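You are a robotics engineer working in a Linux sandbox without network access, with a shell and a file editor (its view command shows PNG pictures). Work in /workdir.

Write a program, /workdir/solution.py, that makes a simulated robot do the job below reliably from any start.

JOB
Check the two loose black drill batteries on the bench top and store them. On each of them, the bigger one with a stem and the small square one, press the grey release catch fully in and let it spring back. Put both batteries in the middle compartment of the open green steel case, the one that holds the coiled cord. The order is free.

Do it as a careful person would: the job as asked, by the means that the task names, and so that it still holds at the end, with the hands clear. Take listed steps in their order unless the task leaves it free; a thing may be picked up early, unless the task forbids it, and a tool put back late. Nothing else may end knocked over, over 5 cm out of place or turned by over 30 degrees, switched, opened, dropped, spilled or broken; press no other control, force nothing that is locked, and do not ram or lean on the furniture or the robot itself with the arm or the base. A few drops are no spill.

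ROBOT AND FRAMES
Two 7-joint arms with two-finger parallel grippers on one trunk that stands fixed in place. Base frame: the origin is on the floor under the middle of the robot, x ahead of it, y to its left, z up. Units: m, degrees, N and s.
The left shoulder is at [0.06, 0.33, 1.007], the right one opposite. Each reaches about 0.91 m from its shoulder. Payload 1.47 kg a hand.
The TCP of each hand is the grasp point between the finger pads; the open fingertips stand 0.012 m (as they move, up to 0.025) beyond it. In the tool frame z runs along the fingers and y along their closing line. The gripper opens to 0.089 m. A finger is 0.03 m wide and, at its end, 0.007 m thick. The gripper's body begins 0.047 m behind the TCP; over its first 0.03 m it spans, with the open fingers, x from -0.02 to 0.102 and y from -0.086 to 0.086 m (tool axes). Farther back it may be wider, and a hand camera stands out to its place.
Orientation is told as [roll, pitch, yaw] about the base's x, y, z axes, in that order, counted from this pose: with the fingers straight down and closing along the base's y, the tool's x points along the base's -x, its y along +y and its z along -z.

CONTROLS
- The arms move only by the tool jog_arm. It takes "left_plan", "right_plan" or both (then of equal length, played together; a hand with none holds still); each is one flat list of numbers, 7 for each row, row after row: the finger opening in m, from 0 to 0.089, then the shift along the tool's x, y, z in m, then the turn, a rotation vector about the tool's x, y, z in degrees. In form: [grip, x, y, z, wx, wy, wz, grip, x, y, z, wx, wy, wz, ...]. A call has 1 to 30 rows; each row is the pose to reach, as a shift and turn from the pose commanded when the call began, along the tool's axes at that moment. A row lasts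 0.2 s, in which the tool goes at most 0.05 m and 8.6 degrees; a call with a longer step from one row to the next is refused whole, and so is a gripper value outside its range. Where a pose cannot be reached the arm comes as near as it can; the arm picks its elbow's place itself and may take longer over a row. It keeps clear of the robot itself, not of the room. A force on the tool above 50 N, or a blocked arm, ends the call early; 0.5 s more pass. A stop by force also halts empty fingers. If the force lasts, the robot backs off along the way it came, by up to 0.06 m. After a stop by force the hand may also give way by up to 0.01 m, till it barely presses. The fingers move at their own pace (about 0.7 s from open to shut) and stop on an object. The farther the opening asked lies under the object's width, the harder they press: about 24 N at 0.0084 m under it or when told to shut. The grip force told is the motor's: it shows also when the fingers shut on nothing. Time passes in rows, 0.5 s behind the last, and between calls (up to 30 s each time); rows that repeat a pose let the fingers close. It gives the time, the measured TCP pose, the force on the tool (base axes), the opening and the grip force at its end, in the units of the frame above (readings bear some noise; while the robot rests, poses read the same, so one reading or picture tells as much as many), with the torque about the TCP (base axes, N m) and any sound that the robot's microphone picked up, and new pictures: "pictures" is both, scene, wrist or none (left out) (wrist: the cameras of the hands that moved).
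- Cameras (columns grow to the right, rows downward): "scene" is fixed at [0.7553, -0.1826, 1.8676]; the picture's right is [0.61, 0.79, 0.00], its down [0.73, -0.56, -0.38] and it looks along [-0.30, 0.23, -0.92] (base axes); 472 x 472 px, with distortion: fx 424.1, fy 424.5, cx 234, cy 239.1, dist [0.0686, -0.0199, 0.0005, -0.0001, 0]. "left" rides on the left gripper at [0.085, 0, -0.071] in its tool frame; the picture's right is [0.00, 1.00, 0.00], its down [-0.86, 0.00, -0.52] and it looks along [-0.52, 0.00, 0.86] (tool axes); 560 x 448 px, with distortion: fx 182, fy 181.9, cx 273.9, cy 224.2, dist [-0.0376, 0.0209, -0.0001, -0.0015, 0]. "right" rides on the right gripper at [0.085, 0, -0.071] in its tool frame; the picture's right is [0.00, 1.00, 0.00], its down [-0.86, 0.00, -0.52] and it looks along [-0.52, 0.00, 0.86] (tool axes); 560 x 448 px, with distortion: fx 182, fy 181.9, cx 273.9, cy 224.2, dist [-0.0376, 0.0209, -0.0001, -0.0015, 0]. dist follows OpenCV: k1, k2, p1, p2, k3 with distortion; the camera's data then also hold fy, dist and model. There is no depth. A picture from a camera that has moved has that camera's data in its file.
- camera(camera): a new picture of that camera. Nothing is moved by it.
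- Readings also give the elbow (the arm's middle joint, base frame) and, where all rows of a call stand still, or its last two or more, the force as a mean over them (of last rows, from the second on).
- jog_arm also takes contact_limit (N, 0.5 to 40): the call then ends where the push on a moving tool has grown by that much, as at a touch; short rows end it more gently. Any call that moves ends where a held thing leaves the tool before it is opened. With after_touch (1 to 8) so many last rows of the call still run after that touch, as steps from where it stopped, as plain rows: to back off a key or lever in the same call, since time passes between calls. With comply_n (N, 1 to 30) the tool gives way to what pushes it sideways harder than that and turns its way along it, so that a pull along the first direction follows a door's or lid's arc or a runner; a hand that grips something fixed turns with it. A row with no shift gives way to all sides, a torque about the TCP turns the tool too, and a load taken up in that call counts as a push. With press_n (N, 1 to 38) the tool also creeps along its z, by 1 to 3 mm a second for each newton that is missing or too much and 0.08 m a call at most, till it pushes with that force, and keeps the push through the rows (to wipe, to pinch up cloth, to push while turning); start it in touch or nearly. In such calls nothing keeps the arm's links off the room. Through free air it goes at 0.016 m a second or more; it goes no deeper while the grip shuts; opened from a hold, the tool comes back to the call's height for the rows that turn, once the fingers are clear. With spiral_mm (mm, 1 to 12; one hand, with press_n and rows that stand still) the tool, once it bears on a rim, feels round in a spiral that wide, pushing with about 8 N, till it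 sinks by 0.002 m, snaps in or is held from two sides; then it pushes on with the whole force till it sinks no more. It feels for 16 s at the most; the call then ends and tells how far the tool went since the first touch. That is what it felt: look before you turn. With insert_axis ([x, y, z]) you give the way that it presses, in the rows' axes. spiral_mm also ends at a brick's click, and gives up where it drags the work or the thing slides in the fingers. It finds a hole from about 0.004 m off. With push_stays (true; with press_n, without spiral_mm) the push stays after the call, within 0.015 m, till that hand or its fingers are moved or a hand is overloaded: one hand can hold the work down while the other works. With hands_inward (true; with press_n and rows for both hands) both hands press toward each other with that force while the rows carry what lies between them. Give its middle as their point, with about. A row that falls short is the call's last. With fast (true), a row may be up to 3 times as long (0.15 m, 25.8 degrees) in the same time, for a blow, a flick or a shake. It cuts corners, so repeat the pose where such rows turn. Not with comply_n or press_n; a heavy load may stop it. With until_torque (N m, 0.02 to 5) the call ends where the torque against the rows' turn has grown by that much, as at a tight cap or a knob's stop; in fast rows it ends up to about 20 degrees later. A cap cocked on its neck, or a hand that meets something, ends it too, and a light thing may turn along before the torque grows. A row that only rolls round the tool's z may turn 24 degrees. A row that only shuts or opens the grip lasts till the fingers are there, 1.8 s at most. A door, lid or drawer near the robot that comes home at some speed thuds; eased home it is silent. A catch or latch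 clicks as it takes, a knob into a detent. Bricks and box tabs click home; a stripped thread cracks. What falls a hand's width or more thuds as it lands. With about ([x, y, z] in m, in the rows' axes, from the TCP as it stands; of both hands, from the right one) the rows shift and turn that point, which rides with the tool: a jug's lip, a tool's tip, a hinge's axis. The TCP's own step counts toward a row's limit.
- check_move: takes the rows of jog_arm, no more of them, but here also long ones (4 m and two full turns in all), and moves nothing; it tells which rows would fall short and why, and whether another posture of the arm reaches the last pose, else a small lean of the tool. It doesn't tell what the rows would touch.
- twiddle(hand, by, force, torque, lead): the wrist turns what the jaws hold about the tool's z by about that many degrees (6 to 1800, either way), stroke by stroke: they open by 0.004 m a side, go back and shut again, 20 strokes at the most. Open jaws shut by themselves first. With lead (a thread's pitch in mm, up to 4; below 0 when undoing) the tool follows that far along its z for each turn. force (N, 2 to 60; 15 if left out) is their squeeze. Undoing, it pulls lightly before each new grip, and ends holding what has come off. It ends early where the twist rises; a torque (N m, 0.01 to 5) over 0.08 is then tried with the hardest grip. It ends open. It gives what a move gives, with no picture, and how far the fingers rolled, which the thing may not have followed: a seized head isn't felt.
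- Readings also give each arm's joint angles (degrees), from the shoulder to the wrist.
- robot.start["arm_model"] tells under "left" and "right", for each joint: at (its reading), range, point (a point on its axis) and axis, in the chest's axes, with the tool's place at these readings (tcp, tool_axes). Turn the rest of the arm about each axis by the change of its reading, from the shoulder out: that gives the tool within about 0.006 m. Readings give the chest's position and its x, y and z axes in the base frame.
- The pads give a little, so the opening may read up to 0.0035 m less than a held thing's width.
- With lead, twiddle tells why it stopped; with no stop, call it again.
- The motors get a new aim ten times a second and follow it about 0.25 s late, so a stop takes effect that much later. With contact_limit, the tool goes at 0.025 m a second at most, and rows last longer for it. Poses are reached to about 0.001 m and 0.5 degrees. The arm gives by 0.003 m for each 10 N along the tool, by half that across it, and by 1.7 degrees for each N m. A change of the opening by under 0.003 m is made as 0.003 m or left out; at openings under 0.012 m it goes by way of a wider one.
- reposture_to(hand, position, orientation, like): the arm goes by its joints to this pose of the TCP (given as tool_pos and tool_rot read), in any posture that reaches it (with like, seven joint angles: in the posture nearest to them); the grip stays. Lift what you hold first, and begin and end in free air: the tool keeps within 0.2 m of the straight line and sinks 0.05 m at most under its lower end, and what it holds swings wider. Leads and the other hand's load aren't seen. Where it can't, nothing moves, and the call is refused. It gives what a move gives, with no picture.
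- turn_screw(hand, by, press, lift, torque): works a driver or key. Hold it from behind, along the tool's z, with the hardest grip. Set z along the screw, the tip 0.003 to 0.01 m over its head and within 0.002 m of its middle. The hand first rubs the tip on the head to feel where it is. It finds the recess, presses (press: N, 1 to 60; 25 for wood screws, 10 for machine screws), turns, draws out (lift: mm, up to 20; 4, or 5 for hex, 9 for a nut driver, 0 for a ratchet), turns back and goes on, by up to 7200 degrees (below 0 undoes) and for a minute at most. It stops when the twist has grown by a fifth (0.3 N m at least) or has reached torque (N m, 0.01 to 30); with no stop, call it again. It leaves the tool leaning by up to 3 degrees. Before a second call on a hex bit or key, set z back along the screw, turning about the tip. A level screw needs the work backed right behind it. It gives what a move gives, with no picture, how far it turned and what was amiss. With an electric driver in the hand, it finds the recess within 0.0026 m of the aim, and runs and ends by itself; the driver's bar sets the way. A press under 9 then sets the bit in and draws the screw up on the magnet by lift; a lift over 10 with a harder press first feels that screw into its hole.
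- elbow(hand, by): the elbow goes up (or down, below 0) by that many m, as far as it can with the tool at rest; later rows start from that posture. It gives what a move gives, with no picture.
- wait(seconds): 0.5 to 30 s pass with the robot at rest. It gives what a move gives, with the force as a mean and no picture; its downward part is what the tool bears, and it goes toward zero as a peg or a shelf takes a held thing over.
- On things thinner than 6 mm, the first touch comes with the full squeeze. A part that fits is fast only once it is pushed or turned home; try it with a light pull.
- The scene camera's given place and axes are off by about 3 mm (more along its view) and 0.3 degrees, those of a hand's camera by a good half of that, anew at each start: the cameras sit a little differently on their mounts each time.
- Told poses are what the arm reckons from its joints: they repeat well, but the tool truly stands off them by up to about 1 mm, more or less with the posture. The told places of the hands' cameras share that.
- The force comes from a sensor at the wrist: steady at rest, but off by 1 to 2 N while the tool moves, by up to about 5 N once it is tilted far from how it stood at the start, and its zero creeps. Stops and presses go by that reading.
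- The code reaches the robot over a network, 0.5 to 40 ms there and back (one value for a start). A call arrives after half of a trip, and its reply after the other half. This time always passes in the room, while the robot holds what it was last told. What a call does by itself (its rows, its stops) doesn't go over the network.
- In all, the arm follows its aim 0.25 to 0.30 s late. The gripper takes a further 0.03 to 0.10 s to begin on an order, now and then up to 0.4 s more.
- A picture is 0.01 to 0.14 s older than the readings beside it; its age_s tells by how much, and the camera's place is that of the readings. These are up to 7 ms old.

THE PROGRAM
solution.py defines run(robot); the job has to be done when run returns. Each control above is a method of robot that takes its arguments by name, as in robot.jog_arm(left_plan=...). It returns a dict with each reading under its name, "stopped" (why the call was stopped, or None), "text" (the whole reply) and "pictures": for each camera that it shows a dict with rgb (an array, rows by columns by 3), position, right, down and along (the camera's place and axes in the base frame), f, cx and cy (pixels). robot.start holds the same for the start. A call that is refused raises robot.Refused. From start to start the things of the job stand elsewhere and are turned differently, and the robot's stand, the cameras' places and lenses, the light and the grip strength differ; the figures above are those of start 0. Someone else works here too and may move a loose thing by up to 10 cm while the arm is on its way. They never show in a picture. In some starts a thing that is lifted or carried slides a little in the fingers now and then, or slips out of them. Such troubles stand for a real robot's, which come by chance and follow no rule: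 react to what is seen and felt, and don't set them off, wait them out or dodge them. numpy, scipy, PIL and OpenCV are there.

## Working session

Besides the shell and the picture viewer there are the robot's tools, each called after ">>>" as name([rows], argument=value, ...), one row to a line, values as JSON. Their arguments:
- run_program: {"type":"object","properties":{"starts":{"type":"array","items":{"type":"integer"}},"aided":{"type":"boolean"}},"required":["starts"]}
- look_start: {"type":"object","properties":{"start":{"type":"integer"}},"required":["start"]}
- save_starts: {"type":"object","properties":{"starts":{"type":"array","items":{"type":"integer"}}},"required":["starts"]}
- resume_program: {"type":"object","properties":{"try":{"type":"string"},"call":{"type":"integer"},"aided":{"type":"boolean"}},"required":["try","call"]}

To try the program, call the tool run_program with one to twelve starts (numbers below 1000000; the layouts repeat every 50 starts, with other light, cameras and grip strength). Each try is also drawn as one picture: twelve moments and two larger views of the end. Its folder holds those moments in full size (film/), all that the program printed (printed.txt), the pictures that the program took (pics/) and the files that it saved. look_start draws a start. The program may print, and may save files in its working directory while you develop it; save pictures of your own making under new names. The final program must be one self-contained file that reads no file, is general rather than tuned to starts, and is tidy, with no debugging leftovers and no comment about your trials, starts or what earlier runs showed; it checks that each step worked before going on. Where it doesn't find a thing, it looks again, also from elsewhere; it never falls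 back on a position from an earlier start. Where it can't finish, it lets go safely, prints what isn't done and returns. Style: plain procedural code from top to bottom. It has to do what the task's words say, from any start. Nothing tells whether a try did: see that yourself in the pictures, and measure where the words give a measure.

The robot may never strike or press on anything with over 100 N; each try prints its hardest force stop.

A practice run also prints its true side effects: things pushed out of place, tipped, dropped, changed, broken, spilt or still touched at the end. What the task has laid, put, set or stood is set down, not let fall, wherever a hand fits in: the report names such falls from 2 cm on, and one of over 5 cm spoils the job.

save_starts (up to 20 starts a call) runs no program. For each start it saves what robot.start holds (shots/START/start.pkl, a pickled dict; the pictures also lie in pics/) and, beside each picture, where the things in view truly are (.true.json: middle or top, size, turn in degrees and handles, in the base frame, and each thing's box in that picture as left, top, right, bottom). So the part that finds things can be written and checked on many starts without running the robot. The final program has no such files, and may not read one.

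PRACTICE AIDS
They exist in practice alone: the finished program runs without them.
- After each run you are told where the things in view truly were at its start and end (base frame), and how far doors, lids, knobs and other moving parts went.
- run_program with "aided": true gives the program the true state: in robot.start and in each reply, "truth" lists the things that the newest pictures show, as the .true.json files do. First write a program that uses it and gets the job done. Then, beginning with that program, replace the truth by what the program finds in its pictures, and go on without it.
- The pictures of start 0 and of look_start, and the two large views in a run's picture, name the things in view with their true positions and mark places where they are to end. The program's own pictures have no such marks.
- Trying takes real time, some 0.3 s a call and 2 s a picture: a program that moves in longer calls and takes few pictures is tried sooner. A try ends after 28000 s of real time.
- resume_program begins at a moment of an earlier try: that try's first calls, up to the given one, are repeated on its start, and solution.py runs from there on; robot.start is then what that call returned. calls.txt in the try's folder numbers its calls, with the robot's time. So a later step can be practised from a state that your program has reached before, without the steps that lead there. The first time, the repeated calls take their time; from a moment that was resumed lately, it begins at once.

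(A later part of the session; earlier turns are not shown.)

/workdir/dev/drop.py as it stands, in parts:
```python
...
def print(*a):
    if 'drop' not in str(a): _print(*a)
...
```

>>> run_program(starts=[45,46,47,48,49,120014,131015,142016,153017,164039])

```text
start 45: the program ran to its end; ended at 203 s after 139 calls; force stops 0; side effects: none; picture: runs/023_start45/film.png
truly, at the start (base frame, m): stem battery catch middle [0.58, -0.16, 0.921], turned to -0.0 degrees (shut 0.0, open 7.0); stem battery middle [0.607, -0.16, 0.886], turned -90.0 degrees; steel case middle bay top [0.467, 0.205, 0.854], turned -90.0 degrees; square battery catch middle [0.429, -0.12, 0.891], turned to -0.0 degrees (shut 0.0, open 7.0); square battery middle [0.445, -0.084, 0.873], turned 66.0 degrees; steel case handle middle [0.329, 0.197, 0.897], turned to 28.2 degrees (shut 0.0, open 85.0); steel drill case latch middle [0.354, 0.05, 0.902], turned to 172.0 degrees (shut 0.0, open 172.0); box charger cord middle [0.465, 0.225, 0.871]; steel drill case latch middle [0.354, 0.35, 0.902], turned to 172.0 degrees (shut 0.0, open 172.0); steel drill case middle [0.506, 0.2, 0.896], turned -90.0 degrees; box charger plug middle [0.546, 0.155, 0.871], turned -174.0 degrees; steel drill case lid middle [0.734, 0.2, 1.06], turned to 121.0 degrees (shut 0.0, open 121.0); box charger middle [0.488, 0.342, 0.903], turned -90.0 degrees; old cordless drill trigger middle [0.563, 0.104, 0.883], slid to -0.0 (shut 0.0, open 0.008); old cordless drill middle [0.556, 0.105, 0.883], turned 90.0 degrees
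truly, at the end (base frame, m): stem battery catch middle [0.43, 0.156, 0.932], turned to -0.0 degrees (shut 0.0, open 7.0); stem battery middle [0.43, 0.187, 0.899], turned -1.0 degrees; steel case middle bay top [0.467, 0.205, 0.854], turned -90.0 degrees; square battery catch middle [0.494, 0.2, 0.907], turned to -0.0 degrees (shut 0.0, open 7.0); square battery middle [0.494, 0.238, 0.885], turned 90.0 degrees; steel drill case latch middle [0.354, 0.35, 0.902], turned to 172.0 degrees (shut 0.0, open 172.0); box charger middle [0.488, 0.342, 0.903], turned -90.0 degrees; compact drill middle [0.561, 0.523, 0.905], turned 90.0 degrees; moulded drill case middle [0.521, 0.714, 0.877], turned -90.0 degrees; steel case handle middle [0.329, 0.197, 0.897], turned to 28.5 degrees (shut 0.0, open 85.0)
truly, parts that move: stem battery catch turns from 0 (shut) to 7 (open) degrees: -0 at the start, -0 to 7 on the way, -0 at the end; square battery catch turns from 0 (shut) to 7 (open) degrees: -0 at the start, -0 to 7 on the way, -0 at the end; steel case handle turns from 0 (shut) to 85 (open) degrees: 28.2 at the start, 28.2 to 28.5 on the way, 28.5 at the end; steel drill case latch turns from 0 (shut) to 172 (open) degrees: 172 at the start, 172 to 172 on the way, 172 at the end; steel drill case latch turns from 0 (shut) to 172 (open) degrees: 172 at the start, 172 to 172 on the way, 172 at the end; steel drill case lid turns from 0 (shut) to 121 (open) degrees: 121 at the start, 121 to 121 on the way, 121 at the end; old cordless drill trigger slides from 0 (shut) to 8 (open) mm: -0 at the start, -0 to -0 on the way, -0 at the end; steel drill case latch turns from 0 (shut) to 172 (open) degrees: 172 at the start, 172 to 172 on the way, 172 at the end
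Both catches are pressed and both batteries are stored.

start 46: the program ran to its end; ended at 201 s after 140 calls; force stops 0; side effects: none; picture: runs/023_start46/film.png
truly, at the start (base frame, m): stem battery catch middle [0.58, -0.21, 0.921], turned to -0.0 degrees (shut 0.0, open 7.0); stem battery middle [0.607, -0.21, 0.886], turned -90.0 degrees; steel case middle bay top [0.467, 0.155, 0.854], turned -90.0 degrees; square battery catch middle [0.392, -0.362, 0.891], turned to -0.0 degrees (shut 0.0, open 7.0); square battery middle [0.431, -0.365, 0.873], turned -5.0 degrees; steel drill case latch middle [0.354, 0.0, 0.902], turned to 172.0 degrees (shut 0.0, open 172.0); old cordless drill trigger middle [0.563, 0.054, 0.883], slid to -0.0 (shut 0.0, open 0.008); old cordless drill middle [0.556, 0.055, 0.883], turned 90.0 degrees; box charger plug middle [0.545, 0.105, 0.871], turned -174.0 degrees; steel case handle middle [0.329, 0.147, 0.897], turned to 28.2 degrees (shut 0.0, open 85.0); box charger cord middle [0.465, 0.175, 0.871]; steel drill case lid middle [0.734, 0.15, 1.06], turned to 121.0 degrees (shut 0.0, open 121.0); steel drill case middle [0.506, 0.15, 0.896], turned -90.0 degrees; old cordless drill chuck middle [0.608, 0.162, 0.882], turned to 0.4 degrees (shut 0.0, open 360.0); box charger middle [0.487, 0.292, 0.903], turned -90.0 degrees; steel drill case latch middle [0.354, 0.3, 0.902], turned to 172.0 degrees (shut 0.0, open 172.0)
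truly, at the end (base frame, m): stem battery catch middle [0.43, 0.108, 0.932], turned to -0.0 degrees (shut 0.0, open 7.0); stem battery middle [0.429, 0.139, 0.9], turned 0.0 degrees; steel case middle bay top [0.467, 0.155, 0.854], turned -90.0 degrees; square battery catch middle [0.494, 0.155, 0.907], turned to -0.0 degrees (shut 0.0, open 7.0); square battery middle [0.494, 0.192, 0.885], turned 91.0 degrees; box charger middle [0.487, 0.292, 0.903], turned -90.0 degrees; moulded drill case middle [0.521, 0.664, 0.877], turned -90.0 degrees; compact drill middle [0.561, 0.473, 0.905], turned 90.0 degrees
truly, parts that move: stem battery catch turns from 0 (shut) to 7 (open) degrees: -0 at the start, -0 to 7 on the way, -0 at the end; square battery catch turns from 0 (shut) to 7 (open) degrees: -0 at the start, -0 to 7 on the way, -0 at the end; steel drill case latch turns from 0 (shut) to 172 (open) degrees: 172 at the start, 172 to 172 on the way, 172 at the end; old cordless drill trigger slides from 0 (shut) to 8 (open) mm: -0 at the start, -0 to -0 on the way, -0 at the end; steel case handle turns from 0 (shut) to 85 (open) degrees: 28.2 at the start, 28.2 to 28.5 on the way, 28.5 at the end; steel drill case lid turns from 0 (shut) to 121 (open) degrees: 121 at the start, 121 to 121 on the way, 121 at the end; old cordless drill chuck turns from 0 (shut) to 360 (open) degrees: 0.4 at the start, 0.4 to 0.4 on the way, 0.4 at the end; steel drill case latch turns from 0 (shut) to 172 (open) degrees: 172 at the start, 172 to 172 on the way, 172 at the end
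Both catches are pressed and both batteries are stored.

start 47: the program ran to its end; ended at 267 s after 172 calls; force stops 0; side effects: none; picture: runs/023_start47/film.png
truly, at the start (base frame, m): stem battery catch middle [0.63, -0.26, 0.921], turned to -0.0 degrees (shut 0.0, open 7.0); stem battery middle [0.657, -0.26, 0.886], turned -90.0 degrees; steel case middle bay top [0.517, 0.105, 0.854], turned -90.0 degrees; square battery catch middle [0.52, -0.37, 0.891], turned to -0.0 degrees (shut 0.0, open 7.0); square battery middle [0.507, -0.333, 0.873], turned 109.0 degrees; steel case handle middle [0.379, 0.097, 0.897], turned to 28.2 degrees (shut 0.0, open 85.0); steel drill case latch middle [0.404, -0.05, 0.902], turned to 172.0 degrees (shut 0.0, open 172.0); steel drill case latch middle [0.404, 0.25, 0.902], turned to 172.0 degrees (shut 0.0, open 172.0); box charger cord middle [0.515, 0.125, 0.871]; steel drill case middle [0.556, 0.1, 0.896], turned -90.0 degrees; box charger middle [0.538, 0.242, 0.903], turned -90.0 degrees; box charger plug middle [0.596, 0.055, 0.871], turned -174.0 degrees; old cordless drill trigger middle [0.613, 0.004, 0.883], slid to -0.0 (shut 0.0, open 0.008); old cordless drill middle [0.606, 0.005, 0.883], turned 90.0 degrees
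truly, at the end (base frame, m): stem battery catch middle [0.481, 0.06, 0.932], turned to -0.0 degrees (shut 0.0, open 7.0); stem battery middle [0.481, 0.091, 0.9], turned -1.0 degrees; steel case middle bay top [0.517, 0.105, 0.854], turned -90.0 degrees; square battery catch middle [0.545, 0.183, 0.906], turned to -0.0 degrees (shut 0.0, open 7.0); square battery middle [0.546, 0.143, 0.888], turned -89.0 degrees; steel drill case latch middle [0.404, 0.25, 0.902], turned to 172.0 degrees (shut 0.0, open 172.0); moulded drill case middle [0.571, 0.614, 0.877], turned -90.0 degrees
truly, parts that move: stem battery catch turns from 0 (shut) to 7 (open) degrees: -0 at the start, -0 to 7 on the way, -0 at the end; square battery catch turns from 0 (shut) to 7 (open) degrees: -0 at the start, -0 to 7 on the way, -0 at the end; steel case handle turns from 0 (shut) to 85 (open) degrees: 28.2 at the start, 28.2 to 28.5 on the way, 28.5 at the end; steel drill case latch turns from 0 (shut) to 172 (open) degrees: 172 at the start, 172 to 172 on the way, 172 at the end; steel drill case latch turns from 0 (shut) to 172 (open) degrees: 172 at the start, 172 to 172 on the way, 172 at the end; old cordless drill trigger slides from 0 (shut) to 8 (open) mm: -0 at the start, -0 to -0 on the way, -0 at the end; steel drill case latch turns from 0 (shut) to 172 (open) degrees: 172 at the start, 172 to 172 on the way, 172 at the end; compact drill trigger slides from 0 (shut) to 8 (open) mm: -0 at the start, -0 to -0 on the way, -0 at the end
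Setback: stopped in row 8 (right hand): the held thing left the tool; the commanded pose is now the measured one
Both catches are pressed and both batteries are stored.

start 48: the program ran to its end; ended at 290 s after 198 calls; force stops 0; side effects: none; picture: runs/023_start48/film.png
truly, at the start (base frame, m): stem battery catch middle [0.68, -0.11, 0.921], turned to -0.0 degrees (shut 0.0, open 7.0); stem battery middle [0.707, -0.11, 0.886], turned -90.0 degrees; steel case middle bay top [0.567, 0.255, 0.854], turned -90.0 degrees; square battery catch middle [0.524, -0.177, 0.891], turned to -0.0 degrees (shut 0.0, open 7.0); square battery middle [0.524, -0.216, 0.873], turned -90.0 degrees; steel drill case latch middle [0.454, 0.1, 0.902], turned to 172.0 degrees (shut 0.0, open 172.0); steel case handle middle [0.429, 0.247, 0.897], turned to 28.2 degrees (shut 0.0, open 85.0); box charger cord middle [0.565, 0.275, 0.871]
truly, at the end (base frame, m): stem battery catch middle [0.532, 0.205, 0.932], turned to -0.0 degrees (shut 0.0, open 7.0); stem battery middle [0.53, 0.236, 0.9], turned 4.0 degrees; steel case middle bay top [0.567, 0.255, 0.854], turned -90.0 degrees; square battery catch middle [0.598, 0.253, 0.907], turned to -0.0 degrees (shut 0.0, open 7.0); square battery middle [0.598, 0.291, 0.887], turned 90.0 degrees; steel drill case latch middle [0.454, 0.4, 0.902], turned to 172.0 degrees (shut 0.0, open 172.0); steel case handle middle [0.429, 0.247, 0.897], turned to 28.4 degrees (shut 0.0, open 85.0); box charger middle [0.588, 0.392, 0.903], turned -90.0 degrees
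truly, parts that move: stem battery catch turns from 0 (shut) to 7 (open) degrees: -0 at the start, -0 to 7 on the way, -0 at the end; square battery catch turns from 0 (shut) to 7 (open) degrees: -0 at the start, -0 to 7 on the way, -0 at the end; steel drill case latch turns from 0 (shut) to 172 (open) degrees: 172 at the start, 172 to 172 on the way, 172 at the end; steel case handle turns from 0 (shut) to 85 (open) degrees: 28.2 at the start, 28.2 to 28.4 on the way, 28.4 at the end; steel drill case latch turns from 0 (shut) to 172 (open) degrees: 172 at the start, 172 to 172 on the way, 172 at the end; steel drill case latch turns from 0 (shut) to 172 (open) degrees: 172 at the start, 172 to 172 on the way, 172 at the end; old cordless drill chuck turns from 0 (shut) to 360 (open) degrees: 0.4 at the start, 0.4 to 0.4 on the way, 0.4 at the end; old cordless drill trigger slides from 0 (shut) to 8 (open) mm: -0 at the start, -0 to -0 on the way, -0 at the end
Setback: stopped in row 8 (right hand): the held thing left the tool; the commanded pose is now the measured one
Both catches are pressed and both batteries are stored.

start 49: the program ran to its end; ended at 250 s after 176 calls; force stops 0; side effects: none; picture: runs/023_start49/film.png
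truly, at the start (base frame, m): stem battery catch middle [0.58, -0.26, 0.921], turned to -0.0 degrees (shut 0.0, open 7.0); stem battery middle [0.607, -0.26, 0.886], turned -90.0 degrees; steel case middle bay top [0.467, 0.105, 0.854], turned -90.0 degrees; square battery catch middle [0.385, -0.406, 0.891], turned to -0.0 degrees (shut 0.0, open 7.0); square battery middle [0.424, -0.41, 0.873], turned -5.0 degrees; steel drill case latch middle [0.354, -0.05, 0.902], turned to 172.0 degrees (shut 0.0, open 172.0); steel case handle middle [0.329, 0.097, 0.897], turned to 28.2 degrees (shut 0.0, open 85.0); box charger cord middle [0.465, 0.125, 0.871]; old cordless drill trigger middle [0.563, 0.004, 0.883], slid to -0.0 (shut 0.0, open 0.008); box charger plug middle [0.546, 0.055, 0.871], turned -174.0 degrees; old cordless drill middle [0.556, 0.005, 0.883], turned 90.0 degrees; steel drill case latch middle [0.354, 0.25, 0.902], turned to 172.0 degrees (shut 0.0, open 172.0); steel drill case middle [0.506, 0.1, 0.896], turned -90.0 degrees; box charger middle [0.488, 0.242, 0.903], turned -90.0 degrees
truly, at the end (base frame, m): stem battery catch middle [0.43, 0.056, 0.932], turned to -0.0 degrees (shut 0.0, open 7.0); stem battery middle [0.429, 0.087, 0.9], turned 2.0 degrees; steel case middle bay top [0.467, 0.105, 0.854], turned -90.0 degrees; square battery catch middle [0.496, 0.099, 0.907], turned to -0.0 degrees (shut 0.0, open 7.0); square battery middle [0.495, 0.138, 0.888], turned 90.0 degrees; moulded drill case middle [0.521, 0.614, 0.877], turned -90.0 degrees; compact drill trigger middle [0.577, 0.422, 0.905], slid to -0.0 (shut 0.0, open 0.008); compact drill middle [0.561, 0.423, 0.905], turned 90.0 degrees; box charger middle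 [0.488, 0.242, 0.903], turned -90.0 degrees
truly, parts that move: stem battery catch turns from 0 (shut) to 7 (open) degrees: -0 at the start, -0 to 7 on the way, -0 at the end; square battery catch turns from 0 (shut) to 7 (open) degrees: -0 at the start, -0 to 7 on the way, -0 at the end; steel drill case latch turns from 0 (shut) to 172 (open) degrees: 172 at the start, 172 to 172 on the way, 172 at the end; steel case handle turns from 0 (shut) to 85 (open) degrees: 28.2 at the start, 28.2 to 28.4 on the way, 28.4 at the end; old cordless drill trigger slides from 0 (shut) to 8 (open) mm: -0 at the start, -0 to -0 on the way, -0 at the end; steel drill case latch turns from 0 (shut) to 172 (open) degrees: 172 at the start, 172 to 172 on the way, 172 at the end; steel drill case latch turns from 0 (shut) to 172 (open) degrees: 172 at the start, 172 to 172 on the way, 172 at the end; compact drill trigger slides from 0 (shut) to 8 (open) mm: -0 at the start, -0 to -0 on the way, -0 at the end
Setback: the square battery isn't where it was
Both catches are pressed and both batteries are stored.

start 120014: the program ran to its end; ended at 200 s after 132 calls; force stops 0; side effects: none; picture: runs/023_start120014/film.png
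truly, at the start (base frame, m): stem battery catch middle [0.58, -0.16, 0.921], turned to -0.0 degrees (shut 0.0, open 7.0); stem battery middle [0.607, -0.16, 0.886], turned -90.0 degrees; steel case middle bay top [0.467, 0.205, 0.854], turned -90.0 degrees; square battery catch middle [0.419, -0.081, 0.891], turned to -0.0 degrees (shut 0.0, open 7.0); square battery middle [0.457, -0.073, 0.873], turned 12.0 degrees; steel drill case latch middle [0.354, 0.05, 0.902], turned to 172.0 degrees (shut 0.0, open 172.0); steel case handle middle [0.329, 0.197, 0.897], turned to 28.2 degrees (shut 0.0, open 85.0); box charger cord middle [0.465, 0.225, 0.871]; steel drill case middle [0.506, 0.2, 0.896], turned -90.0 degrees; box charger plug middle [0.546, 0.155, 0.871], turned -174.0 degrees; steel drill case latch middle [0.354, 0.35, 0.902], turned to 172.0 degrees (shut 0.0, open 172.0); old cordless drill trigger middle [0.563, 0.104, 0.883], slid to -0.0 (shut 0.0, open 0.008); old cordless drill middle [0.556, 0.105, 0.883], turned 90.0 degrees; box charger middle [0.488, 0.342, 0.903], turned -90.0 degrees; old cordless drill chuck middle [0.608, 0.212, 0.882], turned to 0.4 degrees (shut 0.0, open 360.0); steel drill case lid middle [0.734, 0.2, 1.06], turned to 121.0 degrees (shut 0.0, open 121.0)
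truly, at the end (base frame, m): stem battery catch middle [0.429, 0.158, 0.932], turned to -0.0 degrees (shut 0.0, open 7.0); stem battery middle [0.427, 0.19, 0.901], turned 4.0 degrees; steel case middle bay top [0.467, 0.205, 0.854], turned -90.0 degrees; square battery catch middle [0.51, 0.205, 0.907], turned to -0.0 degrees (shut 0.0, open 7.0); square battery middle [0.507, 0.243, 0.887], turned 90.0 degrees; steel drill case latch middle [0.354, 0.35, 0.902], turned to 172.0 degrees (shut 0.0, open 172.0); box charger middle [0.488, 0.342, 0.903], turned -90.0 degrees; compact drill middle [0.561, 0.523, 0.905], turned 90.0 degrees; moulded drill case middle [0.521, 0.714, 0.877], turned -90.0 degrees; steel case handle middle [0.329, 0.197, 0.897], turned to 28.6 degrees (shut 0.0, open 85.0)
truly, parts that move: stem battery catch turns from 0 (shut) to 7 (open) degrees: -0 at the start, -0 to 7 on the way, -0 at the end; square battery catch turns from 0 (shut) to 7 (open) degrees: -0 at the start, -0 to 7 on the way, -0 at the end; steel drill case latch turns from 0 (shut) to 172 (open) degrees: 172 at the start, 172 to 172 on the way, 172 at the end; steel case handle turns from 0 (shut) to 85 (open) degrees: 28.2 at the start, 28.2 to 28.6 on the way, 28.6 at the end; steel drill case latch turns from 0 (shut) to 172 (open) degrees: 172 at the start, 172 to 172 on the way, 172 at the end; old cordless drill trigger slides from 0 (shut) to 8 (open) mm: -0 at the start, -0 to -0 on the way, -0 at the end; old cordless drill chuck turns from 0 (shut) to 360 (open) degrees: 0.4 at the start, 0.4 to 0.4 on the way, 0.4 at the end; steel drill case lid turns from 0 (shut) to 121 (open) degrees: 121 at the start, 121 to 121 on the way, 121 at the end
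Both catches are pressed and both batteries are stored.

start 131015: the program ran to its end; ended at 298 s after 216 calls; force stops 0; side effects: none; picture: runs/023_start131015/film.png
truly, at the start (base frame, m): stem battery catch middle [0.58, -0.26, 0.921], turned to -0.0 degrees (shut 0.0, open 7.0); stem battery middle [0.607, -0.26, 0.886], turned -90.0 degrees; steel case middle bay top [0.467, 0.105, 0.854], turned -90.0 degrees; square battery catch middle [0.491, -0.43, 0.891], turned to -0.0 degrees (shut 0.0, open 7.0); square battery middle [0.456, -0.447, 0.873], turned -154.0 degrees; steel drill case latch middle [0.354, -0.05, 0.902], turned to 172.0 degrees (shut 0.0, open 172.0); steel case handle middle [0.329, 0.097, 0.897], turned to 28.2 degrees (shut 0.0, open 85.0); box charger cord middle [0.465, 0.125, 0.871]; steel drill case latch middle [0.354, 0.25, 0.902], turned to 172.0 degrees (shut 0.0, open 172.0); steel drill case middle [0.506, 0.1, 0.896], turned -90.0 degrees; box charger plug middle [0.545, 0.055, 0.871], turned -174.0 degrees; old cordless drill trigger middle [0.563, 0.004, 0.883], slid to -0.0 (shut 0.0, open 0.008); old cordless drill middle [0.556, 0.005, 0.883], turned 90.0 degrees
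truly, at the end (base frame, m): stem battery catch middle [0.43, 0.056, 0.932], turned to -0.0 degrees (shut 0.0, open 7.0); stem battery middle [0.429, 0.088, 0.9], turned 3.0 degrees; steel case middle bay top [0.467, 0.105, 0.854], turned -90.0 degrees; square battery catch middle [0.493, 0.183, 0.905], turned to -0.0 degrees (shut 0.0, open 7.0); square battery middle [0.493, 0.143, 0.887], turned -90.0 degrees; moulded drill case middle [0.521, 0.614, 0.877], turned -90.0 degrees; steel drill case latch middle [0.354, 0.25, 0.902], turned to 172.0 degrees (shut 0.0, open 172.0); compact drill middle [0.561, 0.423, 0.905], turned 90.0 degrees; box charger middle [0.487, 0.242, 0.903], turned -90.0 degrees
truly, parts that move: stem battery catch turns from 0 (shut) to 7 (open) degrees: -0 at the start, -0 to 7 on the way, -0 at the end; square battery catch turns from 0 (shut) to 7 (open) degrees: -0 at the start, -0 to 7 on the way, -0 at the end; steel drill case latch turns from 0 (shut) to 172 (open) degrees: 172 at the start, 172 to 172 on the way, 172 at the end; steel case handle turns from 0 (shut) to 85 (open) degrees: 28.2 at the start, 28.2 to 28.4 on the way, 28.4 at the end; steel drill case latch turns from 0 (shut) to 172 (open) degrees: 172 at the start, 172 to 172 on the way, 172 at the end; old cordless drill trigger slides from 0 (shut) to 8 (open) mm: -0 at the start, -0 to -0 on the way, -0 at the end; steel drill case latch turns from 0 (shut) to 172 (open) degrees: 172 at the start, 172 to 172 on the way, 172 at the end; compact drill trigger slides from 0 (shut) to 8 (open) mm: -0 at the start, -0 to -0 on the way, -0 at the end
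Setback: the square battery isn't where it was
Setback: the square battery isn't where it was
Both catches are pressed and both batteries are stored.

start 142016: the program ran to its end; ended at 201 s after 138 calls; force stops 0; side effects: none; picture: runs/023_start142016/film.png
truly, at the start (base frame, m): stem battery catch middle [0.63, -0.21, 0.921], turned to -0.0 degrees (shut 0.0, open 7.0); stem battery middle [0.657, -0.21, 0.886], turned -90.0 degrees; steel case middle bay top [0.517, 0.155, 0.854], turned -90.0 degrees; square battery catch middle [0.458, -0.243, 0.891], turned to -0.0 degrees (shut 0.0, open 7.0); square battery middle [0.454, -0.282, 0.873], turned -96.0 degrees; steel drill case lid middle [0.784, 0.15, 1.06], turned to 121.0 degrees (shut 0.0, open 121.0); steel drill case latch middle [0.404, 0.0, 0.902], turned to 172.0 degrees (shut 0.0, open 172.0); old cordless drill trigger middle [0.613, 0.054, 0.883], slid to -0.0 (shut 0.0, open 0.008); old cordless drill middle [0.606, 0.055, 0.883], turned 90.0 degrees; box charger plug middle [0.596, 0.105, 0.871], turned -174.0 degrees; steel case handle middle [0.379, 0.147, 0.897], turned to 28.2 degrees (shut 0.0, open 85.0); box charger cord middle [0.515, 0.175, 0.871]; steel drill case middle [0.556, 0.15, 0.896], turned -90.0 degrees; old cordless drill chuck middle [0.658, 0.162, 0.882], turned to 0.4 degrees (shut 0.0, open 360.0); old cordless drill direction switch middle [0.69, 0.08, 0.882], slid to 0.0 (shut 0.0, open 0.012); box charger middle [0.538, 0.292, 0.903], turned -90.0 degrees
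truly, at the end (base frame, m): stem battery catch middle [0.479, 0.106, 0.932], turned to -0.0 degrees (shut 0.0, open 7.0); stem battery middle [0.478, 0.137, 0.9], turned 3.0 degrees; steel case middle bay top [0.517, 0.155, 0.854], turned -90.0 degrees; square battery catch middle [0.54, 0.154, 0.908], turned to -0.0 degrees (shut 0.0, open 7.0); square battery middle [0.542, 0.192, 0.887], turned 90.0 degrees; steel drill case latch middle [0.404, 0.3, 0.902], turned to 172.0 degrees (shut 0.0, open 172.0); box charger middle [0.538, 0.292, 0.903], turned -90.0 degrees; moulded drill case middle [0.571, 0.664, 0.877], turned -90.0 degrees
truly, parts that move: stem battery catch turns from 0 (shut) to 7 (open) degrees: -0 at the start, -0 to 7 on the way, -0 at the end; square battery catch turns from 0 (shut) to 7 (open) degrees: -0 at the start, -0 to 7 on the way, -0 at the end; steel drill case lid turns from 0 (shut) to 121 (open) degrees: 121 at the start, 121 to 121 on the way, 121 at the end; steel drill case latch turns from 0 (shut) to 172 (open) degrees: 172 at the start, 172 to 172 on the way, 172 at the end; old cordless drill trigger slides from 0 (shut) to 8 (open) mm: -0 at the start, -0 to -0 on the way, -0 at the end; steel case handle turns from 0 (shut) to 85 (open) degrees: 28.2 at the start, 28.2 to 28.4 on the way, 28.4 at the end; old cordless drill chuck turns from 0 (shut) to 360 (open) degrees: 0.4 at the start, 0.4 to 0.4 on the way, 0.4 at the end; old cordless drill direction switch slides from 0 (shut) to 12 (open) mm: 0 at the start, 0 to 0 on the way, 0 at the end
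Both catches are pressed and both batteries are stored.

start 153017: the program ran to its end; ended at 208 s after 139 calls; force stops 0; side effects: none; picture: runs/023_start153017/film.png
truly, at the start (base frame, m): stem battery catch middle [0.63, -0.21, 0.921], turned to -0.0 degrees (shut 0.0, open 7.0); stem battery middle [0.657, -0.21, 0.886], turned -90.0 degrees; steel case middle bay top [0.517, 0.155, 0.854], turned -90.0 degrees; square battery catch middle [0.478, -0.445, 0.891], turned to -0.0 degrees (shut 0.0, open 7.0); square battery middle [0.517, -0.447, 0.873], turned -3.0 degrees; steel drill case latch middle [0.404, 0.0, 0.902], turned to 172.0 degrees (shut 0.0, open 172.0); steel case handle middle [0.379, 0.147, 0.897], turned to 28.2 degrees (shut 0.0, open 85.0); old cordless drill trigger middle [0.613, 0.054, 0.883], slid to -0.0 (shut 0.0, open 0.008); steel drill case lid middle [0.784, 0.15, 1.06], turned to 121.0 degrees (shut 0.0, open 121.0); old cordless drill middle [0.606, 0.055, 0.883], turned 90.0 degrees; box charger plug middle [0.596, 0.105, 0.871], turned -174.0 degrees; box charger cord middle [0.515, 0.175, 0.871]; steel drill case middle [0.556, 0.15, 0.896], turned -90.0 degrees; old cordless drill direction switch middle [0.69, 0.08, 0.882], slid to 0.0 (shut 0.0, open 0.012); old cordless drill chuck middle [0.658, 0.162, 0.882], turned to 0.4 degrees (shut 0.0, open 360.0); box charger middle [0.538, 0.292, 0.903], turned -90.0 degrees
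truly, at the end (base frame, m): stem battery catch middle [0.481, 0.108, 0.932], turned to -0.0 degrees (shut 0.0, open 7.0); stem battery middle [0.481, 0.139, 0.9], turned -1.0 degrees; steel case middle bay top [0.517, 0.155, 0.854], turned -90.0 degrees; square battery catch middle [0.548, 0.153, 0.907], turned to -0.0 degrees (shut 0.0, open 7.0); square battery middle [0.548, 0.191, 0.885], turned 90.0 degrees; steel drill case latch middle [0.404, 0.3, 0.902], turned to 172.0 degrees (shut 0.0, open 172.0); box charger middle [0.538, 0.292, 0.903], turned -90.0 degrees; moulded drill case middle [0.571, 0.664, 0.877], turned -90.0 degrees
truly, parts that move: stem battery catch turns from 0 (shut) to 7 (open) degrees: -0 at the start, -0 to 7 on the way, -0 at the end; square battery catch turns from 0 (shut) to 7 (open) degrees: -0 at the start, -0 to 7 on the way, -0 at the end; steel drill case latch turns from 0 (shut) to 172 (open) degrees: 172 at the start, 172 to 172 on the way, 172 at the end; steel case handle turns from 0 (shut) to 85 (open) degrees: 28.2 at the start, 28.2 to 28.4 on the way, 28.4 at the end; old cordless drill trigger slides from 0 (shut) to 8 (open) mm: -0 at the start, -0 to -0 on the way, -0 at the end; steel drill case lid turns from 0 (shut) to 121 (open) degrees: 121 at the start, 121 to 121 on the way, 121 at the end; old cordless drill direction switch slides from 0 (shut) to 12 (open) mm: 0 at the start, 0 to 0 on the way, 0 at the end; old cordless drill chuck turns from 0 (shut) to 360 (open) degrees: 0.4 at the start, 0.4 to 0.4 on the way, 0.4 at the end
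Both catches are pressed and both batteries are stored.

start 164039: the program ran to its end; ended at 266 s after 181 calls; force stops 0; side effects: none; picture: runs/023_start164039/film.png
truly, at the start (base frame, m): stem battery catch middle [0.58, -0.21, 0.921], turned to -0.0 degrees (shut 0.0, open 7.0); stem battery middle [0.607, -0.21, 0.886], turned -90.0 degrees; steel case middle bay top [0.467, 0.155, 0.854], turned -90.0 degrees; square battery catch middle [0.551, -0.111, 0.891], turned to -0.0 degrees (shut 0.0, open 7.0); square battery middle [0.59, -0.108, 0.873], turned 5.0 degrees; steel case handle middle [0.329, 0.147, 0.897], turned to 28.2 degrees (shut 0.0, open 85.0); steel drill case latch middle [0.354, 0.0, 0.902], turned to 172.0 degrees (shut 0.0, open 172.0); box charger cord middle [0.465, 0.175, 0.871]; steel drill case latch middle [0.354, 0.3, 0.902], turned to 172.0 degrees (shut 0.0, open 172.0); steel drill case middle [0.506, 0.15, 0.896], turned -90.0 degrees; box charger plug middle [0.546, 0.105, 0.871], turned -174.0 degrees; old cordless drill trigger middle [0.563, 0.054, 0.883], slid to -0.0 (shut 0.0, open 0.008); box charger middle [0.488, 0.292, 0.903], turned -90.0 degrees; steel drill case lid middle [0.734, 0.15, 1.06], turned to 121.0 degrees (shut 0.0, open 121.0); old cordless drill middle [0.556, 0.055, 0.883], turned 90.0 degrees; old cordless drill chuck middle [0.608, 0.162, 0.882], turned to 0.4 degrees (shut 0.0, open 360.0)
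truly, at the end (base frame, m): stem battery catch middle [0.434, 0.106, 0.932], turned to -0.0 degrees (shut 0.0, open 7.0); stem battery middle [0.433, 0.137, 0.9], turned 0.0 degrees; steel case middle bay top [0.467, 0.155, 0.854], turned -90.0 degrees; square battery catch middle [0.463, 0.193, 0.903], turned to -0.0 degrees (shut 0.0, open 7.0); square battery middle [0.503, 0.192, 0.886], turned 0.0 degrees; steel drill case latch middle [0.354, 0.3, 0.902], turned to 172.0 degrees (shut 0.0, open 172.0); box charger middle [0.488, 0.292, 0.903], turned -90.0 degrees; moulded drill case middle [0.521, 0.664, 0.877], turned -90.0 degrees; compact drill middle [0.561, 0.473, 0.905], turned 90.0 degrees
truly, parts that move: stem battery catch turns from 0 (shut) to 7 (open) degrees: -0 at the start, -0 to 7 on the way, -0 at the end; square battery catch turns from 0 (shut) to 7 (open) degrees: -0 at the start, -0 to 7 on the way, -0 at the end; steel case handle turns from 0 (shut) to 85 (open) degrees: 28.2 at the start, 28.2 to 28.6 on the way, 28.6 at the end; steel drill case latch turns from 0 (shut) to 172 (open) degrees: 172 at the start, 172 to 172 on the way, 172 at the end; steel drill case latch turns from 0 (shut) to 172 (open) degrees: 172 at the start, 172 to 172 on the way, 172 at the end; old cordless drill trigger slides from 0 (shut) to 8 (open) mm: -0 at the start, -0 to -0 on the way, -0 at the end; steel drill case lid turns from 0 (shut) to 121 (open) degrees: 121 at the start, 121 to 121 on the way, 121 at the end; old cordless drill chuck turns from 0 (shut) to 360 (open) degrees: 0.4 at the start, 0.4 to 0.4 on the way, 0.4 at the end
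Setback: the fingertips missed the stem battery's catch
Both catches are pressed and both batteries are stored.
```

```bash
cd /workdir && ls runs/023_start164039 runs/023_start164039/film && for s in 47 48 49 131015 164039; do echo "== $s"; cat runs/023_start$s/printed.txt; done; python3 - <<'E'
from PIL import Image
im=Image.open('/workdir/runs/023_start164039/film.png'); print(im.size)
E
head -5 runs/023_start164039/calls.txt | cut -c1-250
```

```text
runs/023_start164039:
calls.txt
film
film.png
pics
printed.txt
solution.py

runs/023_start164039/film:
00_0s.png
01_15s.png
02_35s.png
03_53s.png
04_70s.png
05_90s.png
06_110s.png
07_127s.png
08_150s.png
09_185s.png
10_232s.png
11_266s.png
== 47
Setback: stopped in row 8 (right hand): the held thing left the tool; the commanded pose is now the measured one
Both catches are pressed and both batteries are stored.
== 48
Setback: stopped in row 8 (right hand): the held thing left the tool; the commanded pose is now the measured one
Both catches are pressed and both batteries are stored.
== 49
Setback: the square battery isn't where it was
Both catches are pressed and both batteries are stored.
== 131015
Setback: the square battery isn't where it was
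Setback: the square battery isn't where it was
Both catches are pressed and both batteries are stored.
== 164039
Setback: the fingertips missed the stem battery's catch
Both catches are pressed and both batteries are stored.
(1280, 1000)
1 3.1 s reposture_to
2 5.7 s reposture_to
3 7.2 s wait
4 9.1 s jog_arm
5 9.1 s camera
```

View /workdir/runs/023_start164039/film.png

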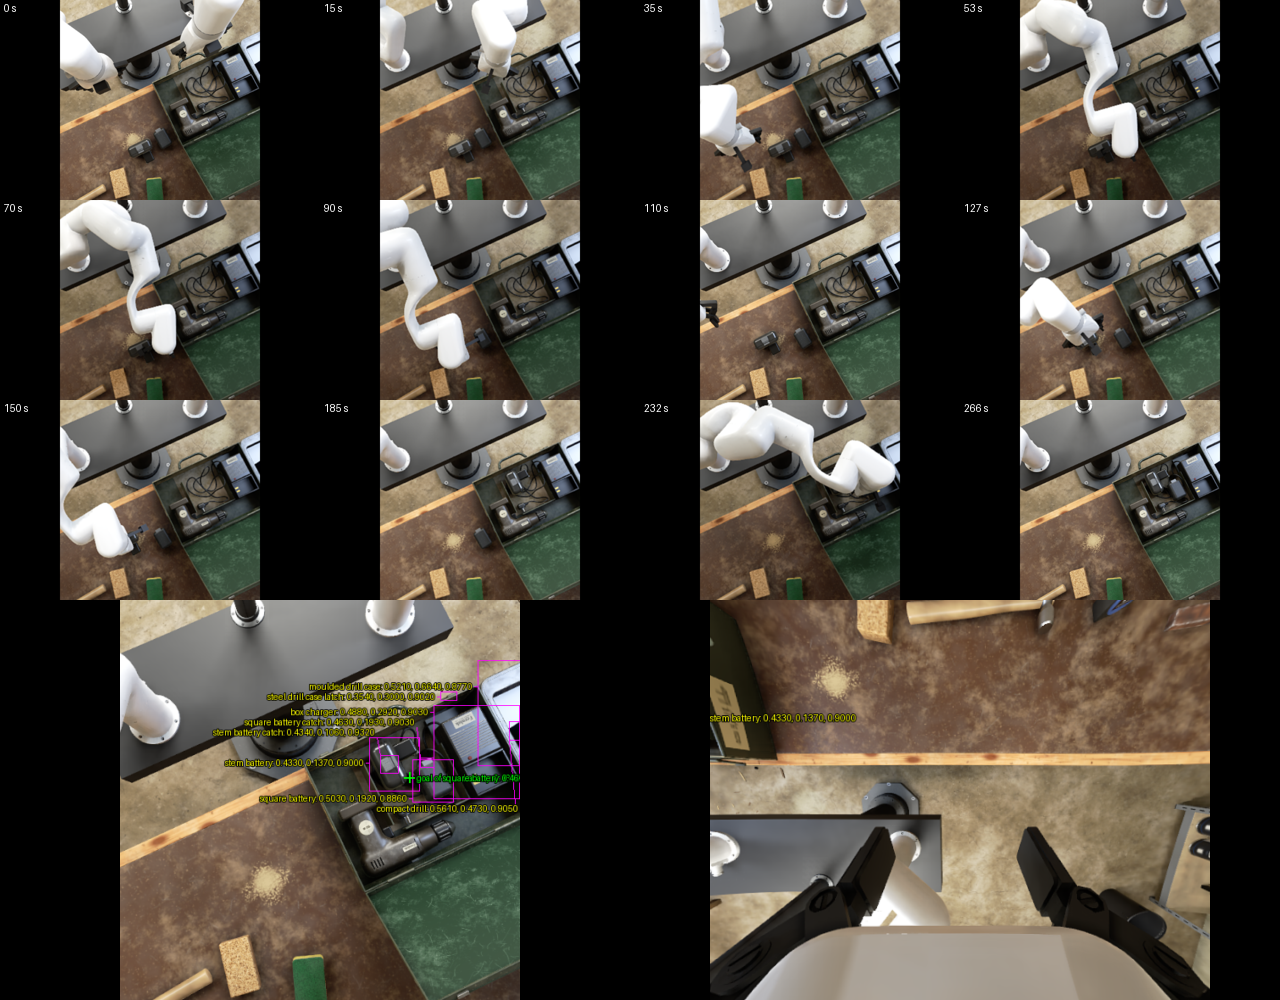

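```bash
cd /workdir && cat src/e_job.py
```

```text
# ---------------------------------------------------------------- looking

def take_picture(job, camera):
    """A new picture, with the part that the gripper leaves free and the camera's place set right."""
    picture = dict(job["robot"].camera(camera=camera)["pictures"][camera], case=job["case"])
    picture["free"] = np.ones(picture["rgb"].shape[:2], np.uint8)
    if camera in HANDS:
        tool, opening = tool_pose(job, camera), float(reading(job, camera, "width"))
        picture["free"] = free_of_hand(picture, tool, opening)
        job["offsets"][camera].append(camera_offset(picture, tool, opening))
        picture["position"] = picture["position"] + tool[1][:, 1] * np.median(job["offsets"][camera])
    return picture


def look_from(job, hand, eye, target):
    """A picture of a target by a hand's camera, from as near to a place as the arm gets."""
    arm = job["arms"][hand]
    out, sight = outward(arm, np.array(eye)), np.subtract(target, eye)
    lean = 13 + np.degrees(np.arctan2(sight @ out, -sight[2]))
    axes = leant(arm, np.array(eye), turn(UP * (heading(out) + 180)) @ FINGERS_DOWN, max(lean, 5))
    travel(job, hand, within_reach(arm, (eye - axes @ HAND_CAMERA, axes)))
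    return take_picture(job, hand)


def survey(job, hand, attempt):
    """Pictures of one side of the bench by a hand's camera and the scene camera."""
    eye = SURVEY_EYES[hand][attempt % len(SURVEY_EYES[hand])]
    return [look_from(job, hand, eye, (eye[0] + 0.18, eye[1], BENCH)), take_picture(job, "scene")]


def look_into_case(job):
    """Pictures from set places over the case, whose pose is brought up to date on the way."""
    for attempt in range(6):
        if job["case"] is None:
            job["case"] = search_case(survey(job, "left", attempt))[0]
        case = job["case"]
        pictures = [look_from(job, "left", to_base(case, eye), to_base(case, (0, -0.06, 0.04)))
                    for eye in CASE_EYES]
        found, score = refine_case(pictures, case)
        if score > CASE_FOUND and apart(found, case) < 0.002 + 0.001 * attempt:
            return pictures
        job["case"] = found if score > CASE_FOUND else None
    raise RuntimeError("the case wasn't found")


def find_on_bench(job, name, pictures):
    """A battery's pose and score from a close look at its likeliest places in survey pictures."""
    views = [bench_view(job, name, picture, (0.6, -0.25), 0.5, 0.002) for picture in pictures]
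    points = grid((0.3, -0.7, BENCH + 0.03), (0.92, 0.2, BENCH + 0.03), 0.006)
    fits = [fit_level(name, views, lying(name, middle, np.eye(3)), 0.03, range(0, 360, 20))
            for middle in likely_middles(views, points[on_open_bench(job["case"], points)], 4, 0.07)]
    guess, score = best_fit(fits)
    if score < 0.1:
        return guess, score
    middle = to_base(guess, BULK[name])
    views = [bench_view(job, name, look_from(job, "right", middle + eye, middle), middle, 0.15)
             for eye in BATTERY_EYES]
    pose, score = best_fit(fit_level(name, views, guess, 0.08, range(yaw, yaw + 180, 15))
                           for yaw in (-90, 90))
    if job["lifted"] or score < BATTERY_FOUND:
        points = middle + grid((-0.06, -0.06, -0.012), (0.06, 0.06, 0.03), 0.006)
        tumbled = fit_tumbled(job, name, views, points)
        if tumbled[1] > score + 0.08:
            return tumbled
    return pose, score


def find_in_case(job, name, pictures, guess):
    """A battery's pose and score from what has changed in the case, first tried near a guess."""
    views = [case_view(job, name, *pair) for pair in zip(pictures, job["empty case"])]
    fit = None, -np.inf
    if guess:
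        fit = fit_freely(job, name, views, *turned_copies(guess[0][None], guess[1], (-15, 0, 15)))
    if fit[1] < BATTERY_SURE:
        points = to_base(job["case"], grid((-0.08, -0.2, 0.025), (0.15, 0.15, 0.12), 0.006))
        fit = best_fit([fit, fit_tumbled(job, name, views, points)])
    return fit


def take_stock(job):
    """Find the case and the batteries afresh: those put into the case first, else the bigger."""
    guesses = {name: job["poses"].get(name) for name in job["put"]}
    job["poses"] = {}
    inside = look_into_case(job)
    if not job["lifted"]:
        job["empty case"] = inside
    for name in sorted(PARTS, key=lambda name: name not in guesses):
        fit = find_in_case(job, name, inside, guesses.get(name)) if name in job["lifted"] else (None, 0.0)
        for attempt in range(len(SURVEY_EYES["right"])):
            if fit[1] < (BATTERY_FOUND if attempt else BATTERY_SURE):
                fit = best_fit([fit, find_on_bench(job, name, survey(job, "right", attempt))])
        if fit[1] >= BATTERY_FOUND:
            job["poses"][name] = fit[0]
    job["put"] = {name for name in job["put"] if in_bay(job, name)}


def approach(job, plan):
    """Bring the hand over a battery; on the bench, aim anew till two pictures in a row agree."""
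    name, hand = plan["name"], plan["hand"]
    first = job["poses"][name]
    if not on_open_bench(job["case"], first[0]):
        travel(job, hand, drawn_back(plan["tool"], RUN_UP))
        return
    for look in range(5):
        travel(job, hand, drawn_back(plan["tool"], RUN_UP))
        old = job["poses"][name]
        view = bench_view(job, name, take_picture(job, hand), old[0], 0.17)
        new, score = fit_level(name, [view], old, 0.11, (-12, 0, 12))
        if score < BATTERY_FOUND or apart(new, first) > 0.018:
            break
        job["poses"][name], plan["tool"] = new, carried(plan["tool"], old, new)
        if look and apart(new, old) < 0.0025:
            return
    raise RuntimeError(f"the {name} battery isn't where it was")


# ---------------------------------------------------------------- the steps of the job

def push(job, hand):
    """The upward force on a hand."""
    return reading(job, hand, "wrist_force")[2]


def height(job, hand):
    return tool_pose(job, hand)[0][2]


def poke_catch(job, plan):
    """Press the stem battery's catch to its stop with the fingertips, and feel that it comes back."""
    hand, tool = plan["hand"], plan["tool"]
    set_grip(job, hand, 0.0)
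    move(job, hand, shifted(tool, UP * 0.008), step=0.005, touch=3)
    idle = push(job, hand)
    move(job, hand, shifted(tool, -UP * 0.008), step=0.001, touch=2)
    heights = [height(job, hand)]
    if abs(heights[0] - tool[0][2]) > 0.0035:
        raise RuntimeError("the fingertips missed the stem battery's catch")
    while push(job, hand) - idle < 19 and len(heights) < 10:
        nudge(job, hand, -UP * 0.003)
        heights.append(height(job, hand))
    nudge(job, hand, UP * (0.003 * len(heights) + 0.001))
    move(job, hand, shifted(tool, -UP * 0.008), step=0.001, touch=2)
    if heights[0] - heights[-1] < 0.002 or heights[-2] - heights[-1] > 0.0005:
        raise RuntimeError("the stem battery's catch didn't go in to its stop")
    if heights[0] - height(job, hand) > 0.0012:
        raise RuntimeError("the stem battery's catch didn't spring back")
    move(job, hand, shifted(tool, UP * 0.03))
    set_grip(job, hand, OPEN)
    job["pressed"].add("stem")


def squeeze_catch(job, plan):
    """Press the square battery's catch in between the fingers, and feel that it comes back out."""
    hand = plan["hand"]
    for aside in (0.0, -0.0025, 0.0025, -0.005, 0.005):
        tool = shifted(plan["tool"], job["poses"]["square"][1][:, 0] * aside)
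        if move(job, hand, shifted(tool, UP * 0.024), step=0.005, touch=3):
            raise RuntimeError("the way to the square battery is blocked")
        settle(job, hand, shifted(tool, UP * 0.024))
        if not move(job, hand, tool, step=0.003, touch=3):
            break
        move(job, hand, shifted(tool_pose(job, hand), UP * 0.02))
    else:
        raise RuntimeError("the fingers didn't fit round the square battery")
    shut = set_grip(job, hand, 0.0)
    set_grip(job, hand, OPEN)
    out_again = set_grip(job, hand, shut + 0.0006) > shut + 0.002 or reading(job, hand, "finger_force") > 0.9
    set_grip(job, hand, OPEN)
    move(job, hand, shifted(tool, UP * 0.035))
    if not 0.0808 < shut < 0.083:
        raise RuntimeError("the square battery's catch didn't go in to its stop")
    if not out_again:
        raise RuntimeError("the square battery's catch didn't spring back")
    job["pressed"].add("square")


def holding(job, hand):
    return job["grip"][hand] == 0.0 and reading(job, hand, "width") > 0.02


def pick_up(job, plan):
    hand, tool = plan["hand"], plan["tool"]
    set_grip(job, hand, plan["opening"])
    if (move(job, hand, drawn_back(tool, RUN_UP - 0.01), tool, step=0.005, touch=5)
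            and np.linalg.norm(tool_pose(job, hand)[0] - tool[0]) > 0.006):
        raise RuntimeError(f"the fingers didn't get round the {plan['name']} battery")
    if not -0.005 < set_grip(job, hand, 0.0) - plan["width"] < 0.009:
        set_grip(job, hand, plan["opening"])
        raise RuntimeError(f"the fingers didn't close squarely on the {plan['name']} battery")


def lower(job, hand, lowest):
    """Lower what a hand holds till something else bears it, and tell whether that came about."""
    hanging = push(job, hand)
    below = shifted(tool_pose(job, hand), UP * (lowest - height(job, hand)))
    touched = move(job, hand, below, step=0.004, touch=8)
    for _ in range(4):
        if touched and push(job, hand) - hanging < 6:
            nudge(job, hand, -UP * 0.003)
    if not holding(job, hand):
        raise RuntimeError("the battery has left the fingers")
    return touched


def deliver(job, plan, there):
    """Carry the held battery to a tool pose; tell whether it came to rest at about that height."""
    hand = plan["hand"]
    move(job, hand, *carry_path(job, plan, there))
    if not holding(job, hand):
        raise RuntimeError("the battery has left the fingers")
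    if height(job, hand) > there[0][2] + 0.105:
        move(job, hand, shifted(there, UP * 0.1))
    return lower(job, hand, there[0][2] - 0.02) and height(job, hand) < there[0][2] + 0.035


def let_go(job, hand):
    """Open the fingers a little, draw them back from what they stand round, and open them wide."""
    if holding(job, hand):
        set_grip(job, hand, reading(job, hand, "width") + 0.008)
    move(job, hand, within_reach(job["arms"][hand], drawn_back(tool_pose(job, hand), 0.045)), step=0.01)
    rise(job, hand)
    set_grip(job, hand, OPEN)


def carry(job, plan):
    """Take a battery to the plan's place and see where it lies then.

    If it touches down too high, the place is blocked or the battery hangs low: it goes back.
    """
    name, hand = plan["name"], plan["hand"]
    there = carried(plan["tool"], job["poses"][name], plan["place"])
    pick_up(job, plan)
    job["lifted"].add(name)
    job["put"].discard(name)
    if not deliver(job, plan, there):
        job["failures"].append(there)
        job["poses"][name] = shifted(job["poses"][name], UP * min(there[0][2] - height(job, hand), 0))
        deliver(job, plan, plan["tool"])
        raise RuntimeError(f"the {name} battery didn't come to rest in its place")
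    job["poses"][name] = plan["place"]
    if in_bay(job, name):
        job["put"].add(name)
    let_go(job, hand)
    take_stock(job)


def free_hands(job):
    """Set down whatever a hand holds, and bring both hands clear."""
    job["reply"] = job["robot"].wait(seconds=1.0)
    for hand in HANDS:
        if holding(job, hand):
            lower(job, hand, BENCH + 0.02)
        if height(job, hand) < TRANSIT - 0.01 or job["grip"][hand] < OPEN:
            let_go(job, hand)


def possible_steps(job):
    """Steps with their plans, the best first; a plan is None where there is no way."""
    presses = {"square": (squeeze_catch, plan_squeeze), "stem": (poke_catch, plan_poke)}
    unpressed = [name for name in presses if name in job["poses"] and name not in job["pressed"]]
    inside = [name for name in PARTS if name in job["pressed"] and in_bay(job, name)]
    outside = [name for name in PARTS if name in job["pressed"] & set(job["poses"]) - set(inside)]
    for name in unpressed:
        yield presses[name][0], presses[name][1](job, EASY)
    for name in inside:
        if name not in job["put"]:
            yield carry, cheapest_carry(job, name, bay_places(job, name), EASY)
    for name in outside:
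        yield carry, plan_storing(job, name)
    for name in unpressed:
        yield carry, plan_shift(job, name, lambda after: presses[name][1](after, 3), HARD)
        yield presses[name][0], presses[name][1](job, HARD)
    for name in inside if outside else ():
        if not bay_places(job, other(name)):
            yield carry, plan_storing(job, name)


def next_step(job):
    for step, plan in possible_steps(job):
        if plan:
            return step, plan
    return None, None


def left_to_do(job):
    return ([f"the {name} battery's catch isn't pressed" for name in PARTS if name not in job["pressed"]]
            + [f"the {name} battery wasn't seen in the middle compartment"
               for name in PARTS if not in_bay(job, name)])


def work(job):
    """Take step after step; after a setback, free the hands and look at everything again."""
    setbacks, in_doubt = 0, True
    for _ in range(MOST_STEPS):
        plan = None
        try:
            if in_doubt:
                free_hands(job)
                take_stock(job)
                in_doubt = False
            step, plan = next_step(job)
            if setbacks >= MOST_SETBACKS or not (plan or left_to_do(job)):
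                return
            if not plan:
                raise RuntimeError("no way to go on was found")
            approach(job, plan)
            step(job, plan)
        except (RuntimeError, job["robot"].Refused) as trouble:
            print(f"Setback: {trouble}")
            job["failures"] += [plan["tool"]] if plan else []
            setbacks, in_doubt = setbacks + 1, True
            if setbacks > MOST_SETBACKS:
                return


def run(robot):
    job = {"robot": robot, "reply": robot.start,
           "arms": {hand: arm_model(robot.start, hand) for hand in HANDS},
           "grip": dict.fromkeys(HANDS, OPEN), "offsets": {hand: [] for hand in HANDS},
           "case": None, "empty case": None, "poses": {}, "failures": [],
           "pressed": set(), "lifted": set(), "put": set()}
    try:
        for hand in HANDS:
            reposture(job, hand)
        work(job)
        free_hands(job)
        for hand in HANDS:
            park(job, hand)
    except (RuntimeError, robot.Refused) as trouble:
        print(f"Stopped: {trouble}")
    print("; ".join(left_to_do(job)) or "Both catches are pressed and both batteries are stored.")
```

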